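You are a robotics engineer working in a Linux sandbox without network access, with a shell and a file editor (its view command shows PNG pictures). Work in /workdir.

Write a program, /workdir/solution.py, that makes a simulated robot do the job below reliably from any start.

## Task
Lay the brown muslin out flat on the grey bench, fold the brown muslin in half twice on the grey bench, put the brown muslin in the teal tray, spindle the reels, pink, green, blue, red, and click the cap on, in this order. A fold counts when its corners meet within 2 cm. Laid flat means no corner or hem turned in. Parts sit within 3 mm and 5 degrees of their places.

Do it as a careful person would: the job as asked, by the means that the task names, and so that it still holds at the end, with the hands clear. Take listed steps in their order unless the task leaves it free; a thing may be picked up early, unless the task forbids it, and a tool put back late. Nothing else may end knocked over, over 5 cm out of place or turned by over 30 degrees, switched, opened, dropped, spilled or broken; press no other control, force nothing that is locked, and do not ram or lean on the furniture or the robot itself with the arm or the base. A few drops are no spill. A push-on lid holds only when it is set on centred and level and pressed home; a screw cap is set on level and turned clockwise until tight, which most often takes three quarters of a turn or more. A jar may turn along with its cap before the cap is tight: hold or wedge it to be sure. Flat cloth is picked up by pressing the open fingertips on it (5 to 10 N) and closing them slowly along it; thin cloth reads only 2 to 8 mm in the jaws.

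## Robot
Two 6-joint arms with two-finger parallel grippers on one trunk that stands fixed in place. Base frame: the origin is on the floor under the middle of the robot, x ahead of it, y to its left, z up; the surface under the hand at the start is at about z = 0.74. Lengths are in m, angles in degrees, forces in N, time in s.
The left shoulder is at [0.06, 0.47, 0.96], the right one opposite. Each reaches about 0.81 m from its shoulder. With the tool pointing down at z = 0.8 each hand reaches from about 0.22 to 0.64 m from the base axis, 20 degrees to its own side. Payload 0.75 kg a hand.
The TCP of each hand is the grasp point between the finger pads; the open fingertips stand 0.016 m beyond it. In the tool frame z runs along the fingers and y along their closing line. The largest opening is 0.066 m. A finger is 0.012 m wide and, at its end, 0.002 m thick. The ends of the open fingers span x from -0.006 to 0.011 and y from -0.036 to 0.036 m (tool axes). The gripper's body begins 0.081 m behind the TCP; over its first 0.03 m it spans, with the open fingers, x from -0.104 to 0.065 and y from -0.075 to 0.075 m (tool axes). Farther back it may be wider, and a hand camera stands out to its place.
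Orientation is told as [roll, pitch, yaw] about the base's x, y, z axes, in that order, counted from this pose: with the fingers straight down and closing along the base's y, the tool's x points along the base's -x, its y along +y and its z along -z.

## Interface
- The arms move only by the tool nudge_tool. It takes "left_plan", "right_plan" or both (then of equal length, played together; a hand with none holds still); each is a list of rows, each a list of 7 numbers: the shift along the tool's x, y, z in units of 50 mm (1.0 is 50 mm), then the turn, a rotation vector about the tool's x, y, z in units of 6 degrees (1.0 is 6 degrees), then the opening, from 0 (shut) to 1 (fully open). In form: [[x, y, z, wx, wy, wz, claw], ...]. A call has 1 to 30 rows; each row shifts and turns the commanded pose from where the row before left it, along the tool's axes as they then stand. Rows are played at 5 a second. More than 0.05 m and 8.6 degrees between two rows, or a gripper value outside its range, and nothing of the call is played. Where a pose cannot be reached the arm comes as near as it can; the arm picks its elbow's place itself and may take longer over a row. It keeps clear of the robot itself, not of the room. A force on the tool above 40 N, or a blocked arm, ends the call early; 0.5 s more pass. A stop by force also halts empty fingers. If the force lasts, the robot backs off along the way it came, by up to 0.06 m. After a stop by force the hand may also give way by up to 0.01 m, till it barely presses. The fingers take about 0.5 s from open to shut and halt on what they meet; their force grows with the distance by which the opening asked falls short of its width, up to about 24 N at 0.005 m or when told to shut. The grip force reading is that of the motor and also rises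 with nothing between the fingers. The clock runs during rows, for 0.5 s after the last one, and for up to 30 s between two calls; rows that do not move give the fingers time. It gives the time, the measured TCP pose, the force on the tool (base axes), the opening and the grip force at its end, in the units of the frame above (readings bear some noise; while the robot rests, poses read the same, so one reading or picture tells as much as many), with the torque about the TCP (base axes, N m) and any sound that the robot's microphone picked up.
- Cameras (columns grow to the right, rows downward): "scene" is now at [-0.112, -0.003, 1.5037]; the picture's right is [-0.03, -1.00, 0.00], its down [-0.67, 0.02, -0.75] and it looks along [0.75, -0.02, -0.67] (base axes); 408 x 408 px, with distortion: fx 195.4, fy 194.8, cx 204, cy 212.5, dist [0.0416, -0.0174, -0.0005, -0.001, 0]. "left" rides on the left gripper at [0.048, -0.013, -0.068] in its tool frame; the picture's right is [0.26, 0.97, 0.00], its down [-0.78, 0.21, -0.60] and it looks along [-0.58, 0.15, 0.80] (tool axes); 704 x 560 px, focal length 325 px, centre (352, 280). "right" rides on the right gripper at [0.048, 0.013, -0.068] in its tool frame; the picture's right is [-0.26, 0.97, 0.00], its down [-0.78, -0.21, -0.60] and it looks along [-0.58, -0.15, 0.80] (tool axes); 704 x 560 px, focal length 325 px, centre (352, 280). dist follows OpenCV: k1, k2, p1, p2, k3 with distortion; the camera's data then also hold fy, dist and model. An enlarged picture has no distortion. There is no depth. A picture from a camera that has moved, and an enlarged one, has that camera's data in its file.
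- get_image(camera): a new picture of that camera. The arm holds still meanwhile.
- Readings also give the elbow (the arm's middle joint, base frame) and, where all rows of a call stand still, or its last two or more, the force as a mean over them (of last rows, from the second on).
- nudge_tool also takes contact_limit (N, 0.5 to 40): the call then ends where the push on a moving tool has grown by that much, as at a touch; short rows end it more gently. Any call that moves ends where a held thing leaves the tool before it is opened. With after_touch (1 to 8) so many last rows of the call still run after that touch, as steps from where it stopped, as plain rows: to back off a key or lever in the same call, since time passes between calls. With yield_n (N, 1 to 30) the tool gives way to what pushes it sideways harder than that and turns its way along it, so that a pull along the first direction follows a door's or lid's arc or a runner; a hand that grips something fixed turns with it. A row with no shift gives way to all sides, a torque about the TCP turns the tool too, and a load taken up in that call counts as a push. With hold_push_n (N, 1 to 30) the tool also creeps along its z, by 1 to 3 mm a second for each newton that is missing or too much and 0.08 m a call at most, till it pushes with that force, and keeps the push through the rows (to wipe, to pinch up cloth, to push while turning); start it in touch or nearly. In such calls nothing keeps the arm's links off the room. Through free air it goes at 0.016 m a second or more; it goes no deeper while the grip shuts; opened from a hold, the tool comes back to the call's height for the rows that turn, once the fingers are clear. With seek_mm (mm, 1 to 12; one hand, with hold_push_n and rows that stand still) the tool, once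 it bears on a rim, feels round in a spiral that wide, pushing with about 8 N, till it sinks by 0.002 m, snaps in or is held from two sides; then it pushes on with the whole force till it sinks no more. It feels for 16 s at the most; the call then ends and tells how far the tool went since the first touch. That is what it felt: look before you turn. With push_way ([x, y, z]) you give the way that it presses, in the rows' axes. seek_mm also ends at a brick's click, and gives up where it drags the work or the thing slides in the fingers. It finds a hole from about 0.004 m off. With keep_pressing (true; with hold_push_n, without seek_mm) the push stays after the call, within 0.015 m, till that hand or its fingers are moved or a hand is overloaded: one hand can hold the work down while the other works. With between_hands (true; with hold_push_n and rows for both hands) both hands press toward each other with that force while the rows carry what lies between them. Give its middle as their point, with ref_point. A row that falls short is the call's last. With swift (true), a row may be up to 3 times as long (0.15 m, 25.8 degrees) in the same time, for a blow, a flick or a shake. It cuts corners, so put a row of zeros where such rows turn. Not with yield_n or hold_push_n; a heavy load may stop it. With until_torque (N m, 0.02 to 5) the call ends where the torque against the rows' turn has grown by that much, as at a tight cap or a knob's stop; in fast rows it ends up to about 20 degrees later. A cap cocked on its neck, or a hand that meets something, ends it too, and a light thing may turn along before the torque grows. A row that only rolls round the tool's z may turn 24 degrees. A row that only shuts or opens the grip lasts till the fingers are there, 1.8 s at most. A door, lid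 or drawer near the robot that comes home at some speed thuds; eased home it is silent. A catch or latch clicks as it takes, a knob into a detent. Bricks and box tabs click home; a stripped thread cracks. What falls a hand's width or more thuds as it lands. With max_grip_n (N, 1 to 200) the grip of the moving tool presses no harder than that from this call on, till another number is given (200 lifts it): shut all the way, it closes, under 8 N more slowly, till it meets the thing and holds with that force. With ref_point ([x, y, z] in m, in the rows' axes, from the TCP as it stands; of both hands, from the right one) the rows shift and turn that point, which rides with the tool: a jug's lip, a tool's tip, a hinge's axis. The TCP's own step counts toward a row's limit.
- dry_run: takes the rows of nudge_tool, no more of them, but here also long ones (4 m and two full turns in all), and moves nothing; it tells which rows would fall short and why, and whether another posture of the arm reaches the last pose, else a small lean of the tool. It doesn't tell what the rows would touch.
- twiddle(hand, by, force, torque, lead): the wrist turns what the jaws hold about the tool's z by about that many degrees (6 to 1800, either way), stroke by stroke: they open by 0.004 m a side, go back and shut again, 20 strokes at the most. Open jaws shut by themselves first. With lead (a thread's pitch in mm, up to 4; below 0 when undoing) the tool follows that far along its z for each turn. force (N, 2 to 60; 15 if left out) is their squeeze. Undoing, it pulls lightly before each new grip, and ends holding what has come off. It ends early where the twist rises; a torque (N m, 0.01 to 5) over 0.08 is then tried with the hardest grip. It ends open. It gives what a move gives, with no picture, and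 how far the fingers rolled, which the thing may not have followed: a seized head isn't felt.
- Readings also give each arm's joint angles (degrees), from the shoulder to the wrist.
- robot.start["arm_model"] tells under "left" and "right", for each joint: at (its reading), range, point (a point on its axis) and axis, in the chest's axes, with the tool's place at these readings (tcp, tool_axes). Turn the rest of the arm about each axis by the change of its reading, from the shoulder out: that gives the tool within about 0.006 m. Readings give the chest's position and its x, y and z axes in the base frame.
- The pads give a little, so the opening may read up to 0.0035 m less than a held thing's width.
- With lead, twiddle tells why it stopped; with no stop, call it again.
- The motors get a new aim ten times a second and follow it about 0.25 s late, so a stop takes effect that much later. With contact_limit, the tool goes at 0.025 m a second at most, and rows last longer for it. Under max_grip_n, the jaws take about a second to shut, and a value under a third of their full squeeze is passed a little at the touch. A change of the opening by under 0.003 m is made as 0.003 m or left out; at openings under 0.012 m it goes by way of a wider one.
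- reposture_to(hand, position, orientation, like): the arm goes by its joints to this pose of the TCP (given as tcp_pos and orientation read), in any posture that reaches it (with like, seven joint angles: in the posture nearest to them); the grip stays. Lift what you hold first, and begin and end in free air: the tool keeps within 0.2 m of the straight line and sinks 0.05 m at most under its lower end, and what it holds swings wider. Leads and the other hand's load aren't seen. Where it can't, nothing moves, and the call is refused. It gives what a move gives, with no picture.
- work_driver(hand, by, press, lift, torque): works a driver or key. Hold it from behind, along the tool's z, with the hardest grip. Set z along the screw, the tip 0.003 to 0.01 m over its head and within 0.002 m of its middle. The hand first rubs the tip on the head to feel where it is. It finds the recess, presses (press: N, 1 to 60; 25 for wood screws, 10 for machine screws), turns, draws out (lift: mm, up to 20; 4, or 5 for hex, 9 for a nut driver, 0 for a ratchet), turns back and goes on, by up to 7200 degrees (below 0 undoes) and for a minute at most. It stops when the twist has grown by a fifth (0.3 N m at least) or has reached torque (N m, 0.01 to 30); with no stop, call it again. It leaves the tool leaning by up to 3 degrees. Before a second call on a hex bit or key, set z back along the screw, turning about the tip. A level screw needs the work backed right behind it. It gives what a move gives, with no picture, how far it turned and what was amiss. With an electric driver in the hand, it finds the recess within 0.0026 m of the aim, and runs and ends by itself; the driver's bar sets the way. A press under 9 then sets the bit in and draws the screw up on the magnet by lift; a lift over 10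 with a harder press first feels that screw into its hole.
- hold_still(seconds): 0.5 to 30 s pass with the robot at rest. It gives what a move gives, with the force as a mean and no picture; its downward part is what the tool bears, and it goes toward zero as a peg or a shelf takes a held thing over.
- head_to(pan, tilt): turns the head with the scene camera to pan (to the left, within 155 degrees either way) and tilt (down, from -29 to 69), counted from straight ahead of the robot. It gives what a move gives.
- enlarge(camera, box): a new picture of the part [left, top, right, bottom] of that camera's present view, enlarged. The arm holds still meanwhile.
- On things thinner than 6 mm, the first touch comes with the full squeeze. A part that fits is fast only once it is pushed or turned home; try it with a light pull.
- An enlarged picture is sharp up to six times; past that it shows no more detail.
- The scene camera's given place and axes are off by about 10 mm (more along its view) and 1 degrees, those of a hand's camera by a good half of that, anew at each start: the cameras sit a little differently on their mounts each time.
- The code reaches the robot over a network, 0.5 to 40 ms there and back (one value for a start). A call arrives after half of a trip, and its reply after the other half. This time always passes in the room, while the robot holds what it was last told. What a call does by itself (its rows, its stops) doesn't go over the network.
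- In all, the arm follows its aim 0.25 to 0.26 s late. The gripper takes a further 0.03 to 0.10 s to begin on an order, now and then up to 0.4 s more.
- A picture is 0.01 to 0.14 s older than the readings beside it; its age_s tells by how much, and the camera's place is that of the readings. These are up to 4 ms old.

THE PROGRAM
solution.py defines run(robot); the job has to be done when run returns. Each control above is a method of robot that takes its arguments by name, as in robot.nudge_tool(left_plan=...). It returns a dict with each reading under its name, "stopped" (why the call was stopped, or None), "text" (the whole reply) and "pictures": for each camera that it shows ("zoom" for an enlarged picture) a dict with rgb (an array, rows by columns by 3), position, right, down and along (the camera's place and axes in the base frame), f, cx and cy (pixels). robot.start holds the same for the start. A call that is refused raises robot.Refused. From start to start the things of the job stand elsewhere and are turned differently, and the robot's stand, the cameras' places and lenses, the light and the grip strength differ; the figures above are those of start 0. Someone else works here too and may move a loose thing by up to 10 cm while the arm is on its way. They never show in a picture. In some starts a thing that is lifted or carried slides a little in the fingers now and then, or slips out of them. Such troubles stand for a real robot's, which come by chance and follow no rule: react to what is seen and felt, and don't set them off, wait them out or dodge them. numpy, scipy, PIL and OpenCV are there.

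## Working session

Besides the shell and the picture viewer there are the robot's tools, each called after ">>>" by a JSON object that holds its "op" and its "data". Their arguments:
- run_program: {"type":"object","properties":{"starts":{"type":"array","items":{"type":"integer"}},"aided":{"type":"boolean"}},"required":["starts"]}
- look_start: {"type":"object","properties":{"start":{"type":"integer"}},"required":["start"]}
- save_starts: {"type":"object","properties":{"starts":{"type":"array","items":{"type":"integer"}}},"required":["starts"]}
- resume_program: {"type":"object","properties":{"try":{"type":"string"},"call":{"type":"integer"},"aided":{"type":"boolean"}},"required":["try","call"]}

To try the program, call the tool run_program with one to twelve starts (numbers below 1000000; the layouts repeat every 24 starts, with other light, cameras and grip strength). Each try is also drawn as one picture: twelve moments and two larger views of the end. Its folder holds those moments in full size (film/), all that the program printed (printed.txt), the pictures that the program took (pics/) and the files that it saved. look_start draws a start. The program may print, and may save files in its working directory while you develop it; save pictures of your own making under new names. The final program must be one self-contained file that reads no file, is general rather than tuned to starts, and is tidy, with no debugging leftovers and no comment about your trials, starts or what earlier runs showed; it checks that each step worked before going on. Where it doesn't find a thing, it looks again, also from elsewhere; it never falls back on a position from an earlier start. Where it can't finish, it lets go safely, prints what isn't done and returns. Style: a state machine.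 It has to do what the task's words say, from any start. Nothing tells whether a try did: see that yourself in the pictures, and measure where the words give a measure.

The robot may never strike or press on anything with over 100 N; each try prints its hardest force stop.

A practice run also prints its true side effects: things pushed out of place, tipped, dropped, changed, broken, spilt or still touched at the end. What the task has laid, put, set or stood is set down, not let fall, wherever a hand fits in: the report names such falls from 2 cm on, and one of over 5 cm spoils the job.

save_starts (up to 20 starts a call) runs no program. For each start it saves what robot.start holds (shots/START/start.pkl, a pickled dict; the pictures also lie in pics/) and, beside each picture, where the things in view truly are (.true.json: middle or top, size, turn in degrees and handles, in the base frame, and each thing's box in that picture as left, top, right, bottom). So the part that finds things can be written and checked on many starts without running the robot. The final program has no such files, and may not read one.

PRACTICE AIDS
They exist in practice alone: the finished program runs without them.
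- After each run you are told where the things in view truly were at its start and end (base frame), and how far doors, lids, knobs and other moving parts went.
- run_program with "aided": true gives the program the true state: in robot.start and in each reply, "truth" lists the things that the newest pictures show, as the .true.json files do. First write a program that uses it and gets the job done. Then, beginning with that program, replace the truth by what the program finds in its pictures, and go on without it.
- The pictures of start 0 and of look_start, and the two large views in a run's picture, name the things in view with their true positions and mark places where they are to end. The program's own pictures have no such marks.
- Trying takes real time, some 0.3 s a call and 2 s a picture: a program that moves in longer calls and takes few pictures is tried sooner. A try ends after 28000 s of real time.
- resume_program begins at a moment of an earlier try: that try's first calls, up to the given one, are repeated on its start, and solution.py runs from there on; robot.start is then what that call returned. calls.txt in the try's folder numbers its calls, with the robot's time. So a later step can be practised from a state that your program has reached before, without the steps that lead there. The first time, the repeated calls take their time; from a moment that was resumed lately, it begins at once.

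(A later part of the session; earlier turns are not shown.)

```bash
cd /workdir && cat src/a_geometry.py src/b_rig.py
```

```text
"""Lay the muslin flat, fold it twice, put it in the tray, spindle the four reels and click the cap on."""
import copy
import itertools
from collections import namedtuple

import cv2
import numpy as np
from scipy.optimize import least_squares
from scipy.spatial.transform import Rotation

cv2.setNumThreads(1)

# ---------------------------------------------------------------- the robot and the things of the job

HANDS = ("left", "right")
OTHER = {"left": "right", "right": "left"}
SIDE = {"left": 1.0, "right": -1.0}
UP = np.array([0.0, 0.0, 1.0])
FINGERS_DOWN = np.diag([-1.0, 1.0, -1.0])
FULL_OPENING = 0.066
ELBOW_ROOM = 0.045                              # how far sideways an elbow may swing behind its shoulder
FINGERTIP = np.array([0.0034, 0.0, 0.015])      # middle of the fingers' end, tool frame
FINGERTIP_HALF_WIDTH = 0.005
# Outline edges of the finger on the tool's +y side with the jaws shut: back, tip and inner edge.
FINGER_EDGES = np.array([[[0.00812, 0.00124, 0.0164], [0.01425, 0.01506, -0.0146]],
                         [[0.00800, -0.00005, 0.0153], [-0.00160, -0.00032, 0.0147]],
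                         [[-0.00104, -0.00026, 0.0164], [-0.01607, 0.00395, -0.0246]]])

BENCH_Z = 0.74
BOARD_SIZE = np.array([0.30, 0.19])
BOARD_Z = BENCH_Z + 0.009
TRAY_SIZE, TRAY_HEIGHT, TRAY_FLOOR = 0.25, 0.03, 0.005
REEL_RADIUS = {"pink": 0.028, "green": 0.026, "blue": 0.024, "red": 0.022}   # in spindling order
REEL_HEIGHT = 0.022
CAP_RADIUS, CAP_HEIGHT = 0.011, 0.017
SPINDLE_HEIGHT, SPINDLE_FOOT_RADIUS = 0.112, 0.042
CLOTH_SIDE = 0.352


class Trouble(Exception):
    """A step did not work; the state machine decides how to go on."""


# ---------------------------------------------------------------- geometry

def norm(v):
    return float(np.linalg.norm(v))


def unit(v):
    v = np.asarray(v, float)
    return v / np.maximum(np.linalg.norm(v, axis=-1, keepdims=True), 1e-12)


def perp(v):
    """A plane vector turned a quarter turn anticlockwise."""
    v = np.asarray(v, float)
    return np.stack([-v[..., 1], v[..., 0]], -1)


def heading(v):
    return float(np.degrees(np.arctan2(v[1], v[0])))


def toward(degrees):
    return np.array([np.cos(np.radians(degrees)), np.sin(np.radians(degrees))])


def wrap(degrees, period=360.0):
    return (degrees + period / 2) % period - period / 2


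def at_height(xy, z):
    xy = np.asarray(xy, float)[..., :2]
    return np.concatenate([xy, np.broadcast_to(z, xy.shape[:-1])[..., None]], -1)


def turn(rotvec):
    return Rotation.from_rotvec(rotvec).as_matrix()


def rotvec_of(matrix):
    return Rotation.from_matrix(matrix).as_rotvec()


def angle_between(a, b):
    return float(np.degrees(np.arccos(np.clip(unit(a) @ unit(b), -1, 1))))


def turn_onto(a, b):
    """The shortest rotation that takes direction a to direction b."""
    return turn(unit(np.cross(a, b)) * np.radians(angle_between(a, b)))


def pointing(yaw, lean=0.0, lean_to=None):
    """Fingers down and turned by yaw, then leaned so that they point toward the heading lean_to."""
    axis = at_height(-perp(toward(yaw if lean_to is None else lean_to)), 0.0)
    return turn(axis * np.radians(lean)) @ turn(UP * np.radians(yaw)) @ FINGERS_DOWN


def rectangle(centre, size, yaw):
    """The four corners, anticlockwise."""
    u = toward(yaw)
    half = np.array([[1, 1], [-1, 1], [-1, -1], [1, -1]]) * np.asarray(size) / 2
    return np.asarray(centre)[:2] + half @ np.array([u, perp(u)])


class View:
    """A pinhole picture with the camera's place in the base frame."""

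    def __init__(self, picture):
        self.rgb = picture["rgb"]
        self.place = np.array(picture["position"], float)
        u, _, vt = np.linalg.svd(np.array([picture["right"], picture["down"], picture["along"]], float).T)
        self.axes = u @ vt
        self.focal = np.array([picture["f"], picture.get("fy", picture["f"])], float)
        self.centre = np.array([picture["cx"], picture["cy"]], float) - 0.5
        self.size = np.array(self.rgb.shape[1::-1])
        self.grey = None        # the colour of the bench to this camera

    def moved(self, place, axes):
        view = copy.copy(self)
        view.place, view.axes = place, axes
        return view

    def depth(self, points):
        return (np.asarray(points) - self.place) @ self.axes[:, 2]

    def project(self, points):
        local = (np.asarray(points, float) - self.place) @ self.axes
        return local[..., :2] / np.maximum(local[..., 2:], 1e-3) * self.focal + self.centre

    def sees(self, points, margin=2):
        uv = self.project(points)
        return (self.depth(points) > 0.02) & np.all((uv >= margin) & (uv <= self.size - 1 - margin), -1)

    def ray(self, uv):
        return unit(at_height((np.asarray(uv, float) - self.centre) / self.focal, 1.0) @ self.axes.T)

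    def on_plane(self, uv, point, normal):
        ray = self.ray(uv)
        return self.place + ray * ((np.asarray(point) - self.place) @ normal / (ray @ normal))[..., None]

    def on_level(self, uv, z):
        return self.on_plane(uv, UP * z, UP)


def triangulate(views, pixels):
    """The point nearest to the rays through the pixels, and its largest distance from them."""
    across = [np.eye(3) - np.outer(v.ray(uv), v.ray(uv)) for v, uv in zip(views, pixels)]
    point = np.linalg.solve(sum(across), sum(a @ v.place for a, v in zip(across, views)))
    return point, max(norm(a @ (point - v.place)) for a, v in zip(across, views))


class Arm:
    """Reach of one arm, and the difference between its read and its true pose.

    errors holds six joint offsets, the shift and tilt of the arm's base, and the shift and turn
    of the hand camera on its mount."""

    ERROR_SPREAD = np.r_[np.radians([1.2, 0.5, 0.5, 4.0, 2.0, 2.5]), [0.005] * 3, np.radians([0.3] * 2),
                         [0.007] * 3, np.radians([0.6] * 3)]
    JOINT_STIFFNESS = np.array([43.0, 200.0, 170.0, 10.0, 37.0, 10.0])      # N m per radian

    def __init__(self, hand, start):
        model = start["arm_model"][hand]
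        points = np.array(model["point"]) + start["chest position"]
        self.shoulder = points[1]
        self.upper, self.fore = norm(points[3] - points[1]), norm(points[5] - points[3])
        self.hand = norm(np.array(model["tcp"]) + start["chest position"] - points[5])
        upper_lean = angle_between(points[3] - points[1], UP) * np.sign(
            (points[3] - points[1])[:2] @ (points[5] - points[1])[:2])
        self.upper_limit = upper_lean + model["range"][1][1] - model["at"][1]
        place, axes = read_pose(start, hand)
        camera = View(start["pictures"][hand])
        self.mount = axes.T @ (camera.place - place), axes.T @ camera.axes
        self.errors = np.zeros(len(self.ERROR_SPREAD))

    def joints(self, place, axes):
        """Points and axes of the six joints for a pose, and how far it stays inside the arm's limits (degrees)."""
        wrist = place - self.hand * axes[:, 2]
        span = wrist - self.shoulder
        out = at_height(unit(span[:2]), 0.0)
        length = np.clip(norm(span), 0.05, self.upper + self.fore - 1e-6)
        bend = np.arccos(np.clip((self.upper ** 2 + length ** 2 - self.fore ** 2) / (2 * self.upper * length), -1, 1))
        lean = np.arctan2(norm(span[:2]), span[2]) - bend
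        elbow = self.shoulder + self.upper * (np.sin(lean) * out + np.cos(lean) * UP)
        fore, pitch = unit(wrist - elbow), np.cross(UP, out)
        wrist_axis = unit(np.cross(fore, axes[:, 2]))
        wrist_bend = angle_between(fore, axes[:, 2])
        spare = min(np.degrees(bend) - 9, self.upper_limit - np.degrees(lean) - 2, wrist_bend - 10, 122 - wrist_bend,
                    100 - angle_between(pitch, wrist_axis), 168 - angle_between(wrist_axis, axes[:, 1]),
                    np.degrees(lean) + 20, 200 * (ELBOW_ROOM - abs(elbow[1] - self.shoulder[1]) * (lean < 0)))
        return (np.array([self.shoulder, self.shoulder, elbow, wrist, wrist, wrist]),
                np.array([UP, pitch, pitch, fore, wrist_axis, axes[:, 2]]), spare)

    def error_motion(self, points, axes, errors):
        """Rotation and shift from read to true, for one or many postures."""
        rotation, shift = turn([errors[9], errors[10], 0.0]), errors[6:9]
        shift = shift + self.shoulder - rotation @ self.shoulder
        for k in range(6):
            joint, point = turn(axes[..., k, :] * errors[k]), points[..., k, :, None]
            shift = shift + (rotation @ (point - joint @ point))[..., 0]
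            rotation = rotation @ joint
        return rotation, shift

    def true_pose(self, place, axes):
        rotation, shift = self.error_motion(*self.joints(place, axes)[:2], self.errors)
        return rotation @ place + shift, rotation @ axes

    def pose_to_read(self, place, axes):
        read = place, axes
        for _ in range(3):
            rotation, shift = self.error_motion(*self.joints(*read)[:2], self.errors)
            read = rotation.T @ (place - shift), rotation.T @ axes
        return read

    def camera_mount(self, errors=None):
        errors = self.errors if errors is None else errors
        return self.mount[0] + errors[11:14], self.mount[1] @ turn(errors[14:17])

    def spare(self, place, axes):
        return self.joints(*self.pose_to_read(place, axes))[2]

    def pressing_pose(self, place, axes, force):
        """Where to send the soft arm so that it stays at this pose and bears on what it touches with that force."""
        points, ways, _ = self.joints(place, axes)
        return self.turned((place, axes), np.cross(ways, place + axes @ FINGERTIP - points) @ force / self.JOINT_STIFFNESS)

    def dead_band(self, place):
        """How far friction lets each joint trail its command; at the shoulder it grows with the load."""
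        return np.radians([0.12, 0.25 + 1.1 * norm((place - self.shoulder)[:2]), 0.41, 0.23, 0.25, 0.13])

    def turned(self, pose, turns):
        """The pose after small turns of the joints."""
        points, ways, _ = self.joints(*pose)
        return pose[0] + turns @ np.cross(ways, pose[0] - points), turn(turns @ ways) @ pose[1]

    def turns_between(self, pose, other):
        """The turns of the joints that lead from one pose to another nearby."""
        points, ways, _ = self.joints(*pose)
        return np.linalg.lstsq(np.c_[np.cross(ways, pose[0] - points), ways].T,
                               np.r_[other[0] - pose[0], rotvec_of(other[1] @ pose[1].T)], rcond=1e-3)[0]

    def heading_to(self, place):
        return heading(np.asarray(place)[:2] - self.shoulder[:2])

    def reaches(self, tip, axes):
        place = tip - axes @ FINGERTIP
        return self.joints(place, axes)[2] > -8 and self.spare(place, axes) > 0

    def leaned_to_reach(self, tip, axes, most=90):
        """These axes, leaned from or toward the shoulder just far enough for the fingertips to reach tip, or None."""
        pivot = at_height(-perp(toward(self.heading_to(tip))), 0.0)
        sense = 1 if norm((tip - self.shoulder)[:2]) > 0.3 else -1
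        for lean in sense * np.arange(0, most + 1, 3):
            leaned = turn(pivot * np.radians(lean)) @ axes
            if self.reaches(tip, leaned):
                return leaned
        return None

    def level_grip(self, tip, yaw, least=0.0):
        """The most upright axes of that yaw that put both fingertips level at tip, or None."""
        if abs(wrap(yaw - self.heading_to(tip))) <= 125:
            for lean in np.arange(least, 40, 3):
                if all(self.reaches(tip + UP * rise, pointing(yaw, lean)) for rise in (-0.015, 0.02)):
                    return pointing(yaw, lean)
        return None


def tip_pose(tip, axes):
    return np.asarray(tip, float) - axes @ FINGERTIP, axes


def lean_of(axes):
    return angle_between(axes[:, 2], -UP)


def yaw_of(axes):
    return heading(-perp(axes[:2, 1]))


def hand_points(hand, opening):
    """Points on the fingers, and on the body and camera of a hand, in its tool frame."""
    back = np.arange(0.0, 0.09, 0.008)
    fingers = [np.c_[x + slope * back, side * (opening / 2 + 0.002 + thick * back), 0.015 - back]
               for x, slope in ((-0.002, -0.37), (0.003, 0.0), (0.008, 0.2)) for side in (1, -1) for thick in (0.0, 0.45)]
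    body = np.stack(np.meshgrid(np.linspace(-0.104, 0.065, 12), np.linspace(-0.075, 0.075, 11), [-0.081, -0.11, -0.14]), -1)
    lens = np.array([[0.26 * SIDE[hand], 0.97, 0.0], [-0.78, 0.21 * SIDE[hand], -0.6], [-0.58, 0.15 * SIDE[hand], 0.8]])
    cube = np.stack(np.meshgrid([-0.022, 0, 0.022], [-0.022, 0, 0.022], [0.0, -0.03]), -1).reshape(-1, 3) @ lens
    return np.concatenate(fingers), np.r_[body.reshape(-1, 3), cube + [0.048, -0.013 * SIDE[hand], -0.068]]


def clearance(hand, pose, opening, posts):
    """The least distance from a hand to the posts (x, y, radius, top), and from its body to the bench."""
    fingers, body = (pose[0] + points @ pose[1].T for points in hand_points(hand, opening))
    points, least = np.r_[fingers, body], body[:, 2].min() - BENCH_Z
    for x, y, radius, top in posts:
        aside, above = np.hypot(points[:, 0] - x, points[:, 1] - y) - radius, points[:, 2] - top
        least = min(least, np.min(np.hypot(np.maximum(aside, 0), np.maximum(above, 0)) + np.minimum(np.maximum(aside, above), 0)))
    return least


def read_pose(reading, hand):
    axes = Rotation.from_euler("xyz", reading[hand + "_orientation"], degrees=True).as_matrix() @ FINGERS_DOWN
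    return np.array(reading[hand + "_tcp_pos"], float), axes


# ---------------------------------------------------------------- moving and looking

class Rig:
    """The robot, spoken to in true base-frame poses."""

    def __init__(self, robot):
        self.robot = robot
        self.reading = dict(robot.start)
        self.arms = {h: Arm(h, robot.start) for h in HANDS}
        self.aim = {h: read_pose(self.reading, h) for h in HANDS}
        self.lead = {h: np.zeros(6) for h in HANDS}
        self.jaws = {h: self.opening(h) for h in HANDS}
        self.scene_error = np.zeros(6)
        self.scene = None
        self.grey = {}

    def call(self, control, **arguments):
        reply = getattr(self.robot, control)(**arguments)
        self.reading.update(reply)
        return reply

    def pose(self, hand):
        return self.arms[hand].true_pose(*read_pose(self.reading, hand))

    def tip(self, hand):
        place, axes = self.pose(hand)
        return place + axes @ FINGERTIP

    def opening(self, hand):
        return self.reading[hand + "_opening"]

    def force(self, hand):
        return np.array(self.reading[hand + "_contact_force"], float)

    def aimed_pose(self, hand):
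        return self.arms[hand].true_pose(*self.aim[hand])

    def rows_along(self, hand, path):
        """Rows for a path, with every joint's command leading by its dead band in the way that it turns."""
        arm, rows = self.arms[hand], []
        sent = arm.turned(self.aim[hand], self.lead[hand])
        for place, axes, opening in path:
            last, aim = self.aim[hand], arm.pose_to_read(place, axes)
            room = 1 - max(norm(aim[0] - last[0]) / 0.05, norm(rotvec_of(last[1].T @ aim[1])) / 0.15)
            band = arm.dead_band(place)
            swing = np.clip(8 * arm.turns_between(last, aim), -2.5 * room * band, 2.5 * room * band)
            self.aim[hand], self.jaws[hand] = aim, opening
            self.lead[hand] = np.clip(self.lead[hand] + swing, -band, band)
            (place, axes), sent = sent, arm.turned(aim, self.lead[hand])
            rows.append([float(x) for x in (*(axes.T @ (sent[0] - place) / 0.05), *(np.degrees(rotvec_of(axes.T @ sent[1])) / 6),
                                            np.clip(opening / FULL_OPENING, 0, 1))])
        return rows

    def anchor(self, hand):
        """Count the next rows from where the hand has got to, so that what it fell short by is made up for."""
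        arm, here = self.arms[hand], read_pose(self.reading, hand)
        band = arm.dead_band(here[0])
        self.lead[hand] = np.clip(self.lead[hand] + arm.turns_between(here, self.aim[hand]), -band, band)
        self.aim[hand] = here

    def play(self, paths, pressing=False, **options):
        """Play equally long lists of (place, axes, opening); tells why the motion was stopped, if it was."""
        plans = {hand + "_plan": self.rows_along(hand, path) for hand, path in paths.items()}
        stopped = None
        for first in range(0, len(next(iter(plans.values()))), 30):
            stopped = self.call("nudge_tool", **{key: plan[first:first + 30] for key, plan in plans.items()}, **options)["stopped"]
            if stopped:
                break
        if stopped or not pressing:
            for hand in paths:
                self.anchor(hand)
        return stopped

    def follow(self, routes, step=0.035, opening=None, **options):
        """Move each hand through its list of (place, axes) waypoints, the hands in step with each other."""
        routes = {h: [self.aimed_pose(h)] + list(route) for h, route in routes.items()}
        legs = [max(max(norm(r[i + 1][0] - r[i][0]) / step, norm(rotvec_of(r[i][1].T @ r[i + 1][1])) / 0.1, 0.05)
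                    for r in routes.values()) for i in range(len(next(iter(routes.values()))) - 1)]
        count = int(np.ceil(sum(legs)))
        pace = np.r_[0.5, np.ones(count - 1), 0.5] if count > 1 else np.ones(1)
        progress = np.interp(np.cumsum(pace) / pace.sum() * sum(legs), np.r_[0, np.cumsum(legs)], range(len(legs) + 1))
        paths = {}
        for hand, route in routes.items():
            width = (opening or {}).get(hand, self.jaws[hand])
            paths[hand] = []
            for t in progress:
                i = min(int(t), len(legs) - 1)
                (p0, a0), (p1, a1) = route[i], route[i + 1]
                place, axes = p0 + (t - i) * (p1 - p0), a0 @ turn((t - i) * rotvec_of(a0.T @ a1))
                paths[hand].append((place, axes, width))
        return self.play(paths, **options)

    def move(self, goals, within=None, **options):
        """Move each hand straight to its (place, axes)."""
        return self.follow({h: [goal] for h, goal in goals.items()}, **options) or self.correct(goals, within)

    def correct(self, goals, within):
        """Make up for what is left of a motion, until the fingertips are within that distance of their goals."""
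        for _ in range(4 if within else 0):
            off = {h: [(p, a)] for h, (p, a) in goals.items() if norm(self.tip(h) - p - a @ FINGERTIP) > within}
            stopped = self.follow(off) if off else None
            if stopped or not off:
                return stopped
        return None

    def set_jaws(self, openings, rows=1, **options):
        """Open or shut the jaws in so many rows, while the hands stand still."""
        plans = {hand + "_plan": [[0.0] * 6 + [float(np.clip(w / FULL_OPENING, 0, 1))]
                                  for w in np.linspace(self.jaws[hand], width, rows + 1)[1:]]
                 for hand, width in openings.items()}
        self.jaws.update(openings)
        return self.call("nudge_tool", **plans, **options)["stopped"]

    def placed(self, camera, picture):
        """The picture as a View from where its camera truly is."""
        view = View(picture)
        view.grey = self.grey.get(camera)
        if camera == "scene":
            return view.moved(view.place + self.scene_error[:3], turn(self.scene_error[3:]) @ view.axes)
        place, axes = self.pose(camera)
        offset, mount = self.arms[camera].camera_mount()
        return view.moved(place + axes @ offset, axes @ mount)

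    def look(self, hand):
        return self.placed(hand, self.call("get_image", camera=hand)["pictures"][hand])

    def enlarge(self, camera, whole, points, margin=0.0):
        """An enlarged picture of the part of the whole view that holds the points."""
        uv = whole.project(points).reshape(-1, 2)
        pad = margin * whole.focal[0] / float(np.min(whole.depth(points)))
        half = np.clip(np.max((np.ptp(uv, axis=0) / 2 + pad) / whole.size), 1 / 12, 0.5) * whole.size
        middle = np.clip((uv.min(0) + uv.max(0)) / 2, half, whole.size - half)
        box = [float(x) for x in np.r_[middle - half, middle + half]]
        return self.placed(camera, self.call("enlarge", camera=camera, box=box)["pictures"]["zoom"])

    def scene_view(self, points, margin=0.0):
        return self.enlarge("scene", self.scene, points, margin)
```

```bash
cd /workdir && cat src/c_vision.py
```

```text
# ---------------------------------------------------------------- seeing

# Hue range (degrees), saturation range and least brightness, relative to the grey of the bench.
COLOURS = {"pink": (-28, -1, 0.17, 0.45, 0.55), "red": (-4, 14, 0.46, 0.85, 0.3), "green": (72, 125, 0.15, 0.6, 0.3),
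           "blue": (204, 232, 0.19, 0.6, 0.3), "teal": (165, 203, 0.13, 0.75, 0.15), "brown": (19, 42, 0.27, 0.85, 0.1),
           "board": (-60, 24, 0.035, 0.17, 0.5)}


def sample(image, uv):
    """Bilinear values of the image at the pixels."""
    uv = np.asarray(uv, np.float32)
    flat = uv.reshape(len(uv), -1, 2)
    values = cv2.remap(image, flat[..., 0], flat[..., 1], cv2.INTER_LINEAR, borderMode=cv2.BORDER_REPLICATE)
    return values.reshape(uv.shape[:-1] + image.shape[2:])


def bench_grey(view):
    """The colour that the grey bench has in this picture."""
    grid = np.stack(np.meshgrid(np.arange(0.3, 0.9, 0.01), np.arange(-0.6, 0.5, 0.01)), -1).reshape(-1, 2)
    points = at_height(grid, BENCH_Z)
    colours = sample(view.rgb, view.project(points[view.sees(points)])[:, None])[:, 0].astype(float)
    low, high = np.percentile(colours.min(1), [55, 90])
    return np.median(colours[(colours.min(1) >= low) & (colours.min(1) <= high)], 0)


def hsv_of(rgb, grey):
    return cv2.cvtColor(cv2.GaussianBlur(rgb.astype(np.float32), (0, 0), 0.7) / np.float32(grey), cv2.COLOR_RGB2HSV)


def colour_mask(hsv, name):
    low, high, pale, rich, dark = COLOURS[name]
    return (((hsv[..., 0] - low) % 360 <= high - low) & (hsv[..., 1] >= pale) & (hsv[..., 1] <= rich)
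            & (hsv[..., 2] >= dark)).astype(np.uint8)


def disc(radius):
    return cv2.getStructuringElement(cv2.MORPH_ELLIPSE, (2 * radius + 1,) * 2)


def opened(mask, radius):
    return cv2.morphologyEx(mask, cv2.MORPH_OPEN, disc(radius))


def closed(mask, radius):
    return cv2.morphologyEx(mask, cv2.MORPH_CLOSE, disc(radius))


def blobs(mask, least=1):
    """The connected parts of a mask as (mask, area, centre), largest first."""
    count, labels, stats, centres = cv2.connectedComponentsWithStats(mask)
    order = sorted(range(1, count), key=lambda k: -stats[k, cv2.CC_STAT_AREA])[:12]
    return [((labels == k).astype(np.uint8), stats[k, cv2.CC_STAT_AREA], centres[k])
            for k in order if stats[k, cv2.CC_STAT_AREA] >= least]


def outline(mask):
    return max(cv2.findContours(mask, cv2.RETR_EXTERNAL, cv2.CHAIN_APPROX_NONE)[0], key=len)[:, 0]


def filled(mask, contour):
    return cv2.fillPoly(np.zeros_like(mask), [np.round(contour).astype(np.int32)], 1)


def find_edges(view, points, tangents, reach, hidden=None, image=None, falling=None):
    """Look across the projected model edges for the nearest strong step in colour.

    Where falling is set, only a step down toward the tangent's right (seen from above) counts.
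    Gives the pixels found, the unit normals there, and which of the points found one."""
    image = np.log(view.rgb.astype(np.float32) + 15) if image is None else image[..., None]
    uv = view.project(points)
    along = unit(view.project(points + 0.001 * tangents) - uv)
    normal = perp(along)
    steps = np.arange(-reach - 1, reach + 1.01, 0.5)
    line = uv[:, None] + steps[None, :, None] * normal[:, None]
    profile = sum(sample(image, line + k * along[:, None]) for k in range(-2, 3)) / 5
    profile = (profile[:, :-2] + 2 * profile[:, 1:-1] + profile[:, 2:]) / 4
    change = profile[:, 2:] - profile[:, :-2]
    strength = np.linalg.norm(change, axis=-1)
    steps = steps[2:-2]
    peaks = np.zeros_like(strength, bool)
    peaks[:, 1:-1] = (strength[:, 1:-1] >= strength[:, :-2]) & (strength[:, 1:-1] > strength[:, 2:])
    if falling is not None:
        peaks &= (change.sum(-1) < 0) | ~falling[:, None]
    best = np.clip(np.argmax(peaks * np.sqrt(strength) * np.exp(-0.7 * (steps / reach) ** 2), 1), 1, len(steps) - 2)
    before, peak, after = (strength[np.arange(len(uv)), best + k] for k in (-1, 0, 1))
    shift = steps[best] + 0.5 * np.clip((before - after) / np.minimum(2 * (before - 2 * peak + after), -1e-9), -1, 1)
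    pixels = uv + shift[:, None] * normal
    found = view.sees(points, 4) & (peak > 0.035) & peaks.any(1)
    if hidden is not None:
        found &= sample(hidden, pixels[:, None] + [[-3], [0], [3]] * normal[:, None]).max(1) == 0
    return pixels, normal, found


def faces(view, points, tangents):
    """Whether the camera stands on the outer side of these edges, which run anticlockwise."""
    return np.sum((points - view.place)[:, :2] * perp(tangents[:, :2]), 1) > 0


def tealness(view):
    levels = np.log(view.rgb.astype(np.float32) + 15)
    return 2 * (levels[..., 1] + levels[..., 2]) - 4 * levels[..., 0]


def polygon_edges(corners, z, count, inset=0.012):
    """Points along the sides of a level polygon, and the sides' directions there."""
    points, tangents = [], []
    for a, b in zip(corners, np.roll(corners, -1, 0)):
        way = unit(b - a)
        points.append(np.linspace(a + inset * way, b - inset * way, count))
        tangents.append(np.tile(way, (count, 1)))
    return at_height(np.concatenate(points), z), at_height(np.concatenate(tangents), 0.0)


def circle_edges(centre, normal, radius, count):
    angles = np.linspace(0, 2 * np.pi, count, endpoint=False)
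    spokes = at_height(np.stack([np.cos(angles), np.sin(angles)], -1), 0.0) @ turn_onto(UP, normal).T
    return centre + radius * spokes, np.cross(normal, spokes)


class Chart:
    """A level grid laid over a part of the bench: columns run along x, rows along y."""

    def __init__(self, low, high, cell):
        self.low, self.cell = np.asarray(low, float), cell
        self.shape = tuple(np.ceil((np.asarray(high) - self.low) / cell).astype(int)[::-1] + 1)

    def to_bench(self, cells):
        return self.low + np.asarray(cells, float) * self.cell

    def to_cells(self, xy):
        return (np.asarray(xy, float)[..., :2] - self.low) / self.cell

    def points(self, z):
        return at_height(self.to_bench(np.stack(np.meshgrid(*map(np.arange, self.shape[::-1])), -1)), z)

    def draw(self, view, image, z):
        """The image of that view as seen from straight above, true at the height z."""
        points = self.points(z)
        top = sample(image, view.project(points))
        top[~view.sees(points, 0)] = 0
        return top


def best_rectangle(chart, score, size, yaws, allowed=True):
    """Middle and yaw of the rectangle of that size that gathers the most score inside and the least around it."""
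    best, half = (-np.inf, None), int(np.ceil((norm(size) / 2 + 0.03) / chart.cell))
    for yaw in yaws:
        inside, around = (cv2.fillPoly(np.zeros((2 * half + 1,) * 2, np.float32), [np.round(
            rectangle((half, half), (size + grow) / chart.cell, yaw)).astype(np.int32)], 1) for grow in (0, 0.03))
        fit = np.where(allowed, cv2.filter2D(np.float32(score), -1, 2 * inside - around, borderType=0), -np.inf)
        if fit.max() > best[0]:
            best = fit.max(), np.r_[chart.to_bench(np.unravel_index(fit.argmax(), fit.shape)[::-1]), yaw]
    return best[1]


def guess_tray(view):
    """Middle and yaw of the tray, roughly."""
    chart = Chart((0.15, -0.2), (0.9, 0.8), 0.004)
    hsv = chart.draw(view, hsv_of(view.rgb, bench_grey(view)), BENCH_Z + TRAY_HEIGHT)
    teal = colour_mask(hsv, "teal")
    if teal.sum() * chart.cell ** 2 < 0.15 * TRAY_SIZE ** 2:
        raise Trouble("the tray is not in sight")
    grey = (hsv[..., 2] > 0.6) & (hsv[..., 1] < 0.1)
    return best_rectangle(chart, teal - 1.0 * grey, np.full(2, TRAY_SIZE), np.arange(-45, 45, 2.0))


def tray_edges(tray):
    return polygon_edges(rectangle(tray[:2], np.full(2, TRAY_SIZE), tray[2]), BENCH_Z + TRAY_HEIGHT, 10, 0.025)


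def find_reel_hole(view, hsv, name, near=None, within=None):
    """The pixel of the hole in the top of the reel of that colour, or None."""
    for mask, area, centre in blobs(closed(opened(colour_mask(hsv, name), 1), 1), 30):
        spot = view.on_level(centre, BOARD_Z + REEL_HEIGHT) if near is None else near
        if view.ray(centre)[2] > -0.1 and near is None:
            continue
        radius = REEL_RADIUS[name] * view.focal[0] / view.depth(spot)
        if not 0.3 < area / (np.pi * radius ** 2) < 2.6 or (near is None and not on_bench(spot)):
            continue
        if near is not None and norm(view.project(near) - centre) > within * radius / REEL_RADIUS[name]:
            continue
        body = cv2.erode(filled(mask, outline(mask)), disc(1))
        face = np.percentile(hsv[..., 2][mask > 0], 70)
        for hole, size, middle in blobs(body & (hsv[..., 2] < 0.55 * face), 3):
            ring = (cv2.dilate(hole, disc(max(3, int(radius / 5)))) > 0) & (cv2.dilate(hole, disc(2)) == 0)
            if 0.005 < size / (np.pi * radius ** 2) < 0.1 and np.mean(hsv[..., 2][ring] > 0.75 * face) > 0.9:
                rows, columns = np.nonzero(cv2.dilate(hole, disc(2)))
                weight = np.clip(0.85 - hsv[rows, columns, 2] / face, 0, 0.35)
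                return np.array([columns @ weight, rows @ weight]) / weight.sum()
    return None


def guess_reels(view):
    """Where the reels lie, roughly, by their colours."""
    hsv, places = hsv_of(view.rgb, bench_grey(view)), {}
    for name, radius in REEL_RADIUS.items():
        for _, area, centre in blobs(closed(opened(colour_mask(hsv, name), 1), 1), 12):
            spot = view.on_level(centre, BOARD_Z + REEL_HEIGHT / 2)
            if on_bench(spot) and 0.3 < area / (np.pi * (radius * view.focal[0] / view.depth(spot)) ** 2) < 2.6:
                places.setdefault(name, spot)
    return places


def on_bench(point):
    """Whether a point lies on the part of the bench where the things of the job can be."""
    return 0.18 < point[0] < 0.85 and -0.65 < point[1] < 0.65


def guess_spindle(view, board):
    """Where the spindle stands, roughly: its foot is the dark disc on the board."""
    chart = Chart(board[:2] - 0.22, board[:2] + 0.22, 0.002)
    hsv = chart.draw(view, hsv_of(view.rgb, bench_grey(view)), BOARD_Z + 0.008)
    on_board = filled(np.zeros(chart.shape, np.uint8), chart.to_cells(rectangle(board[:2], BOARD_SIZE, board[2])))
    dark = ((hsv[..., 2] < 0.5) & (hsv[..., 1] < 0.25)).astype(np.float32) * on_board
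    foot = disc(round(SPINDLE_FOOT_RADIUS / chart.cell)).astype(np.float32)
    fit = cv2.filter2D(dark, -1, foot / foot.sum(), borderType=0)
    if fit.max() < 0.3:
        raise Trouble("the spindle is not in sight")
    return chart.to_bench(np.unravel_index(fit.argmax(), fit.shape)[::-1])


def fit_line(points):
    """A point on the line through the points, and its direction from the first toward the last."""
    way = np.linalg.svd(points - points.mean(0), full_matrices=False)[2][0]
    return points.mean(0), way * np.sign(way @ (points[-1] - points[0]))


def meeting_point(first, second):
    (a, u), (b, v) = first, second
    return a + u * ((b - a) @ perp(v)) / (u @ perp(v) + 1e-9)


Tip = namedtuple("Tip", "index point inward angle crooked blunt corner")


class Sheet:
    """The outline of the muslin on the bench, as one picture shows it."""

    STEP = 0.002

    def __init__(self, view, chart, near, least):
        self.view, self.chart = view, chart
        hsv = chart.draw(view, hsv_of(view.rgb, view.grey), BENCH_Z + 0.002)
        parts = blobs(closed(opened(colour_mask(hsv, "brown"), 1), 2), least / chart.cell ** 2)
        parts = [part for part in parts if np.median(hsv[..., 1][part[0] > 0]) < 0.64]
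        if not parts:
            raise Trouble("the muslin is not in sight")
        mask = min(parts, key=lambda part: norm(chart.to_bench(part[2]) - near[:2]) / np.sqrt(part[1]))[0]
        self.mask = filled(mask, outline(mask))
        self.share = self.mask.sum() * (chart.cell / CLOTH_SIDE) ** 2
        self.middle = chart.to_bench(np.argwhere(self.mask).mean(0)[::-1])
        self.depth = cv2.distanceTransform(np.pad(self.mask, 1), cv2.DIST_L2, 5) * chart.cell
        edge = chart.to_bench(outline(self.mask)[::-1])
        edge = sum(np.roll(edge, k, 0) for k in (-1, 0, 1)) / 3
        run = np.r_[0, np.cumsum(np.linalg.norm(np.diff(edge, axis=0), axis=1))]
        self.edge = np.stack([np.interp(np.arange(0, run[-1], self.STEP), run, edge[:, k]) for k in (0, 1)], -1)

    def inside(self, points):
        """How far inside the outline the points lie; 0 outside."""
        return sample(self.depth, self.chart.to_cells(points).reshape(len(points), -1, 2) + 1).reshape(points.shape[:-1])

    def arc(self, first, last):
        """The outline between two of its points, anticlockwise."""
        return self.edge[np.arange(first, first + (last - first) % len(self.edge) + 1) % len(self.edge)]

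    def tip_at(self, index, span=0.05):
        """The shape of the outline round one of its points; blunt is how far it falls short of a sharp corner."""
        count = round(span / self.STEP)
        sides = self.arc(index + count // 5, index + count), self.arc(index - count, index - count // 5)[::-1]
        lines = [fit_line(side) for side in sides]
        corner = meeting_point(*lines)
        crooked = max(np.abs((side - point) @ perp(way)).max() for side, (point, way) in zip(sides, lines))
        inward = unit(perp(lines[0][1] - lines[1][1]))
        return Tip(index, self.edge[index], inward, (heading(lines[1][1]) - heading(lines[0][1])) % 360, crooked,
                   np.linalg.norm(self.edge - corner, axis=1).min(), corner)

    def tip_toward(self, degrees):
        return self.tip_at(int(np.argmax(self.edge @ toward(degrees))))

    def tips(self, span=0.04):
        """The places where the outline juts out."""
        count = round(span / self.STEP)
        ahead, behind = (unit(np.roll(self.edge, k, 0) - self.edge) for k in (-count, count))
        angles = np.degrees(np.arctan2(np.sum(perp(ahead) * behind, 1), np.sum(ahead * behind, 1))) % 360
        sharpest = np.min([np.roll(angles, k) for k in range(-count // 2, count // 2 + 1)], 0)
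        return [self.tip_at(i, 1.25 * span) for i in np.nonzero((angles < 145) & (angles <= sharpest))[0]]

    def corners(self):
        """The near right, far right, far left and near left corner of a roughly rectangular outline."""
        yaw = wrap(cv2.minAreaRect(np.float32(self.edge))[2], 90)
        return [self.tip_toward(yaw + way) for way in (-135, -45, 45, 135)]

    def edge_shift(self, point, inward, least, most):
        """How far an edge lies from that point, judged by its parts from least to most to both sides of it."""
        aside, depth = np.abs((self.edge - point) @ perp(inward)), (self.edge - point) @ inward
        near = (aside >= least) & (aside < most) & (np.abs(depth) < 0.025)
        if near.sum() * self.STEP < most - least:
            raise Trouble("the muslin's edge is not where it was seen")
        return np.percentile(depth[near], 70) * inward

    def pinch_spot(self, target, yaw, opening, margin=0.005):
        """The spot nearest to the target where both open fingertips stand on the cloth, or None."""
        spots = target + np.stack(np.meshgrid(*[np.arange(-0.08, 0.08, 0.002)] * 2), -1).reshape(-1, 2)
        pads = [a * FINGERTIP_HALF_WIDTH * toward(yaw) + b * (opening / 2 + 0.001) * perp(toward(yaw))
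                for a in (1, -1) for b in (1, 0, -1)]
        spots = spots[np.min([self.inside(spots + pad) for pad in pads], 0) >= margin]
        return spots[np.argmin(np.linalg.norm(spots - target, axis=1))] if len(spots) else None

    def straddle_spot(self, tip, yaw, opening, bite):
        """The spot where the open fingertips stand on the bench with a tip between them, or None.

        bite is how far a square corner would stick out beyond the fingers."""
        inward = toward(yaw) * np.sign(toward(yaw) @ tip.inward)
        along, across = np.arange(-0.012, 0.05, 0.001), np.arange(-0.042, 0.042, 0.001)
        cloth = self.inside(tip.point + along[:, None, None] * inward + across[:, None] * perp(inward)) > self.chart.cell / 2
        row = int(np.searchsorted(np.cumsum(cloth.sum(1)) * 1e-6, bite ** 2))
        if not 12 < row < 46:
            return None
        taken, band = across[cloth[row]], across[cloth[row - 6:row + 7].any(0)]
        spare = (opening - np.ptp(band)) / 2 - 0.003
        if spare < 0:
            return None
        middle = (band[0] + band[-1]) / 2
        return tip.point + along[row] * inward + np.clip(taken.mean(), middle - spare / 2, middle + spare / 2) * perp(inward)


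def corner_doubt(tip):
    """Near 0 for a tip that looks like a square corner lying flat."""
    return min(abs(tip.angle - 90) / 25, 2.0) + min(tip.crooked / 0.004, 1.5) + min(tip.blunt / 0.008, 1.5)


def is_square(tip):
    return abs(tip.angle - 90) < 17 and tip.crooked < 0.004 and tip.blunt < 0.008
```

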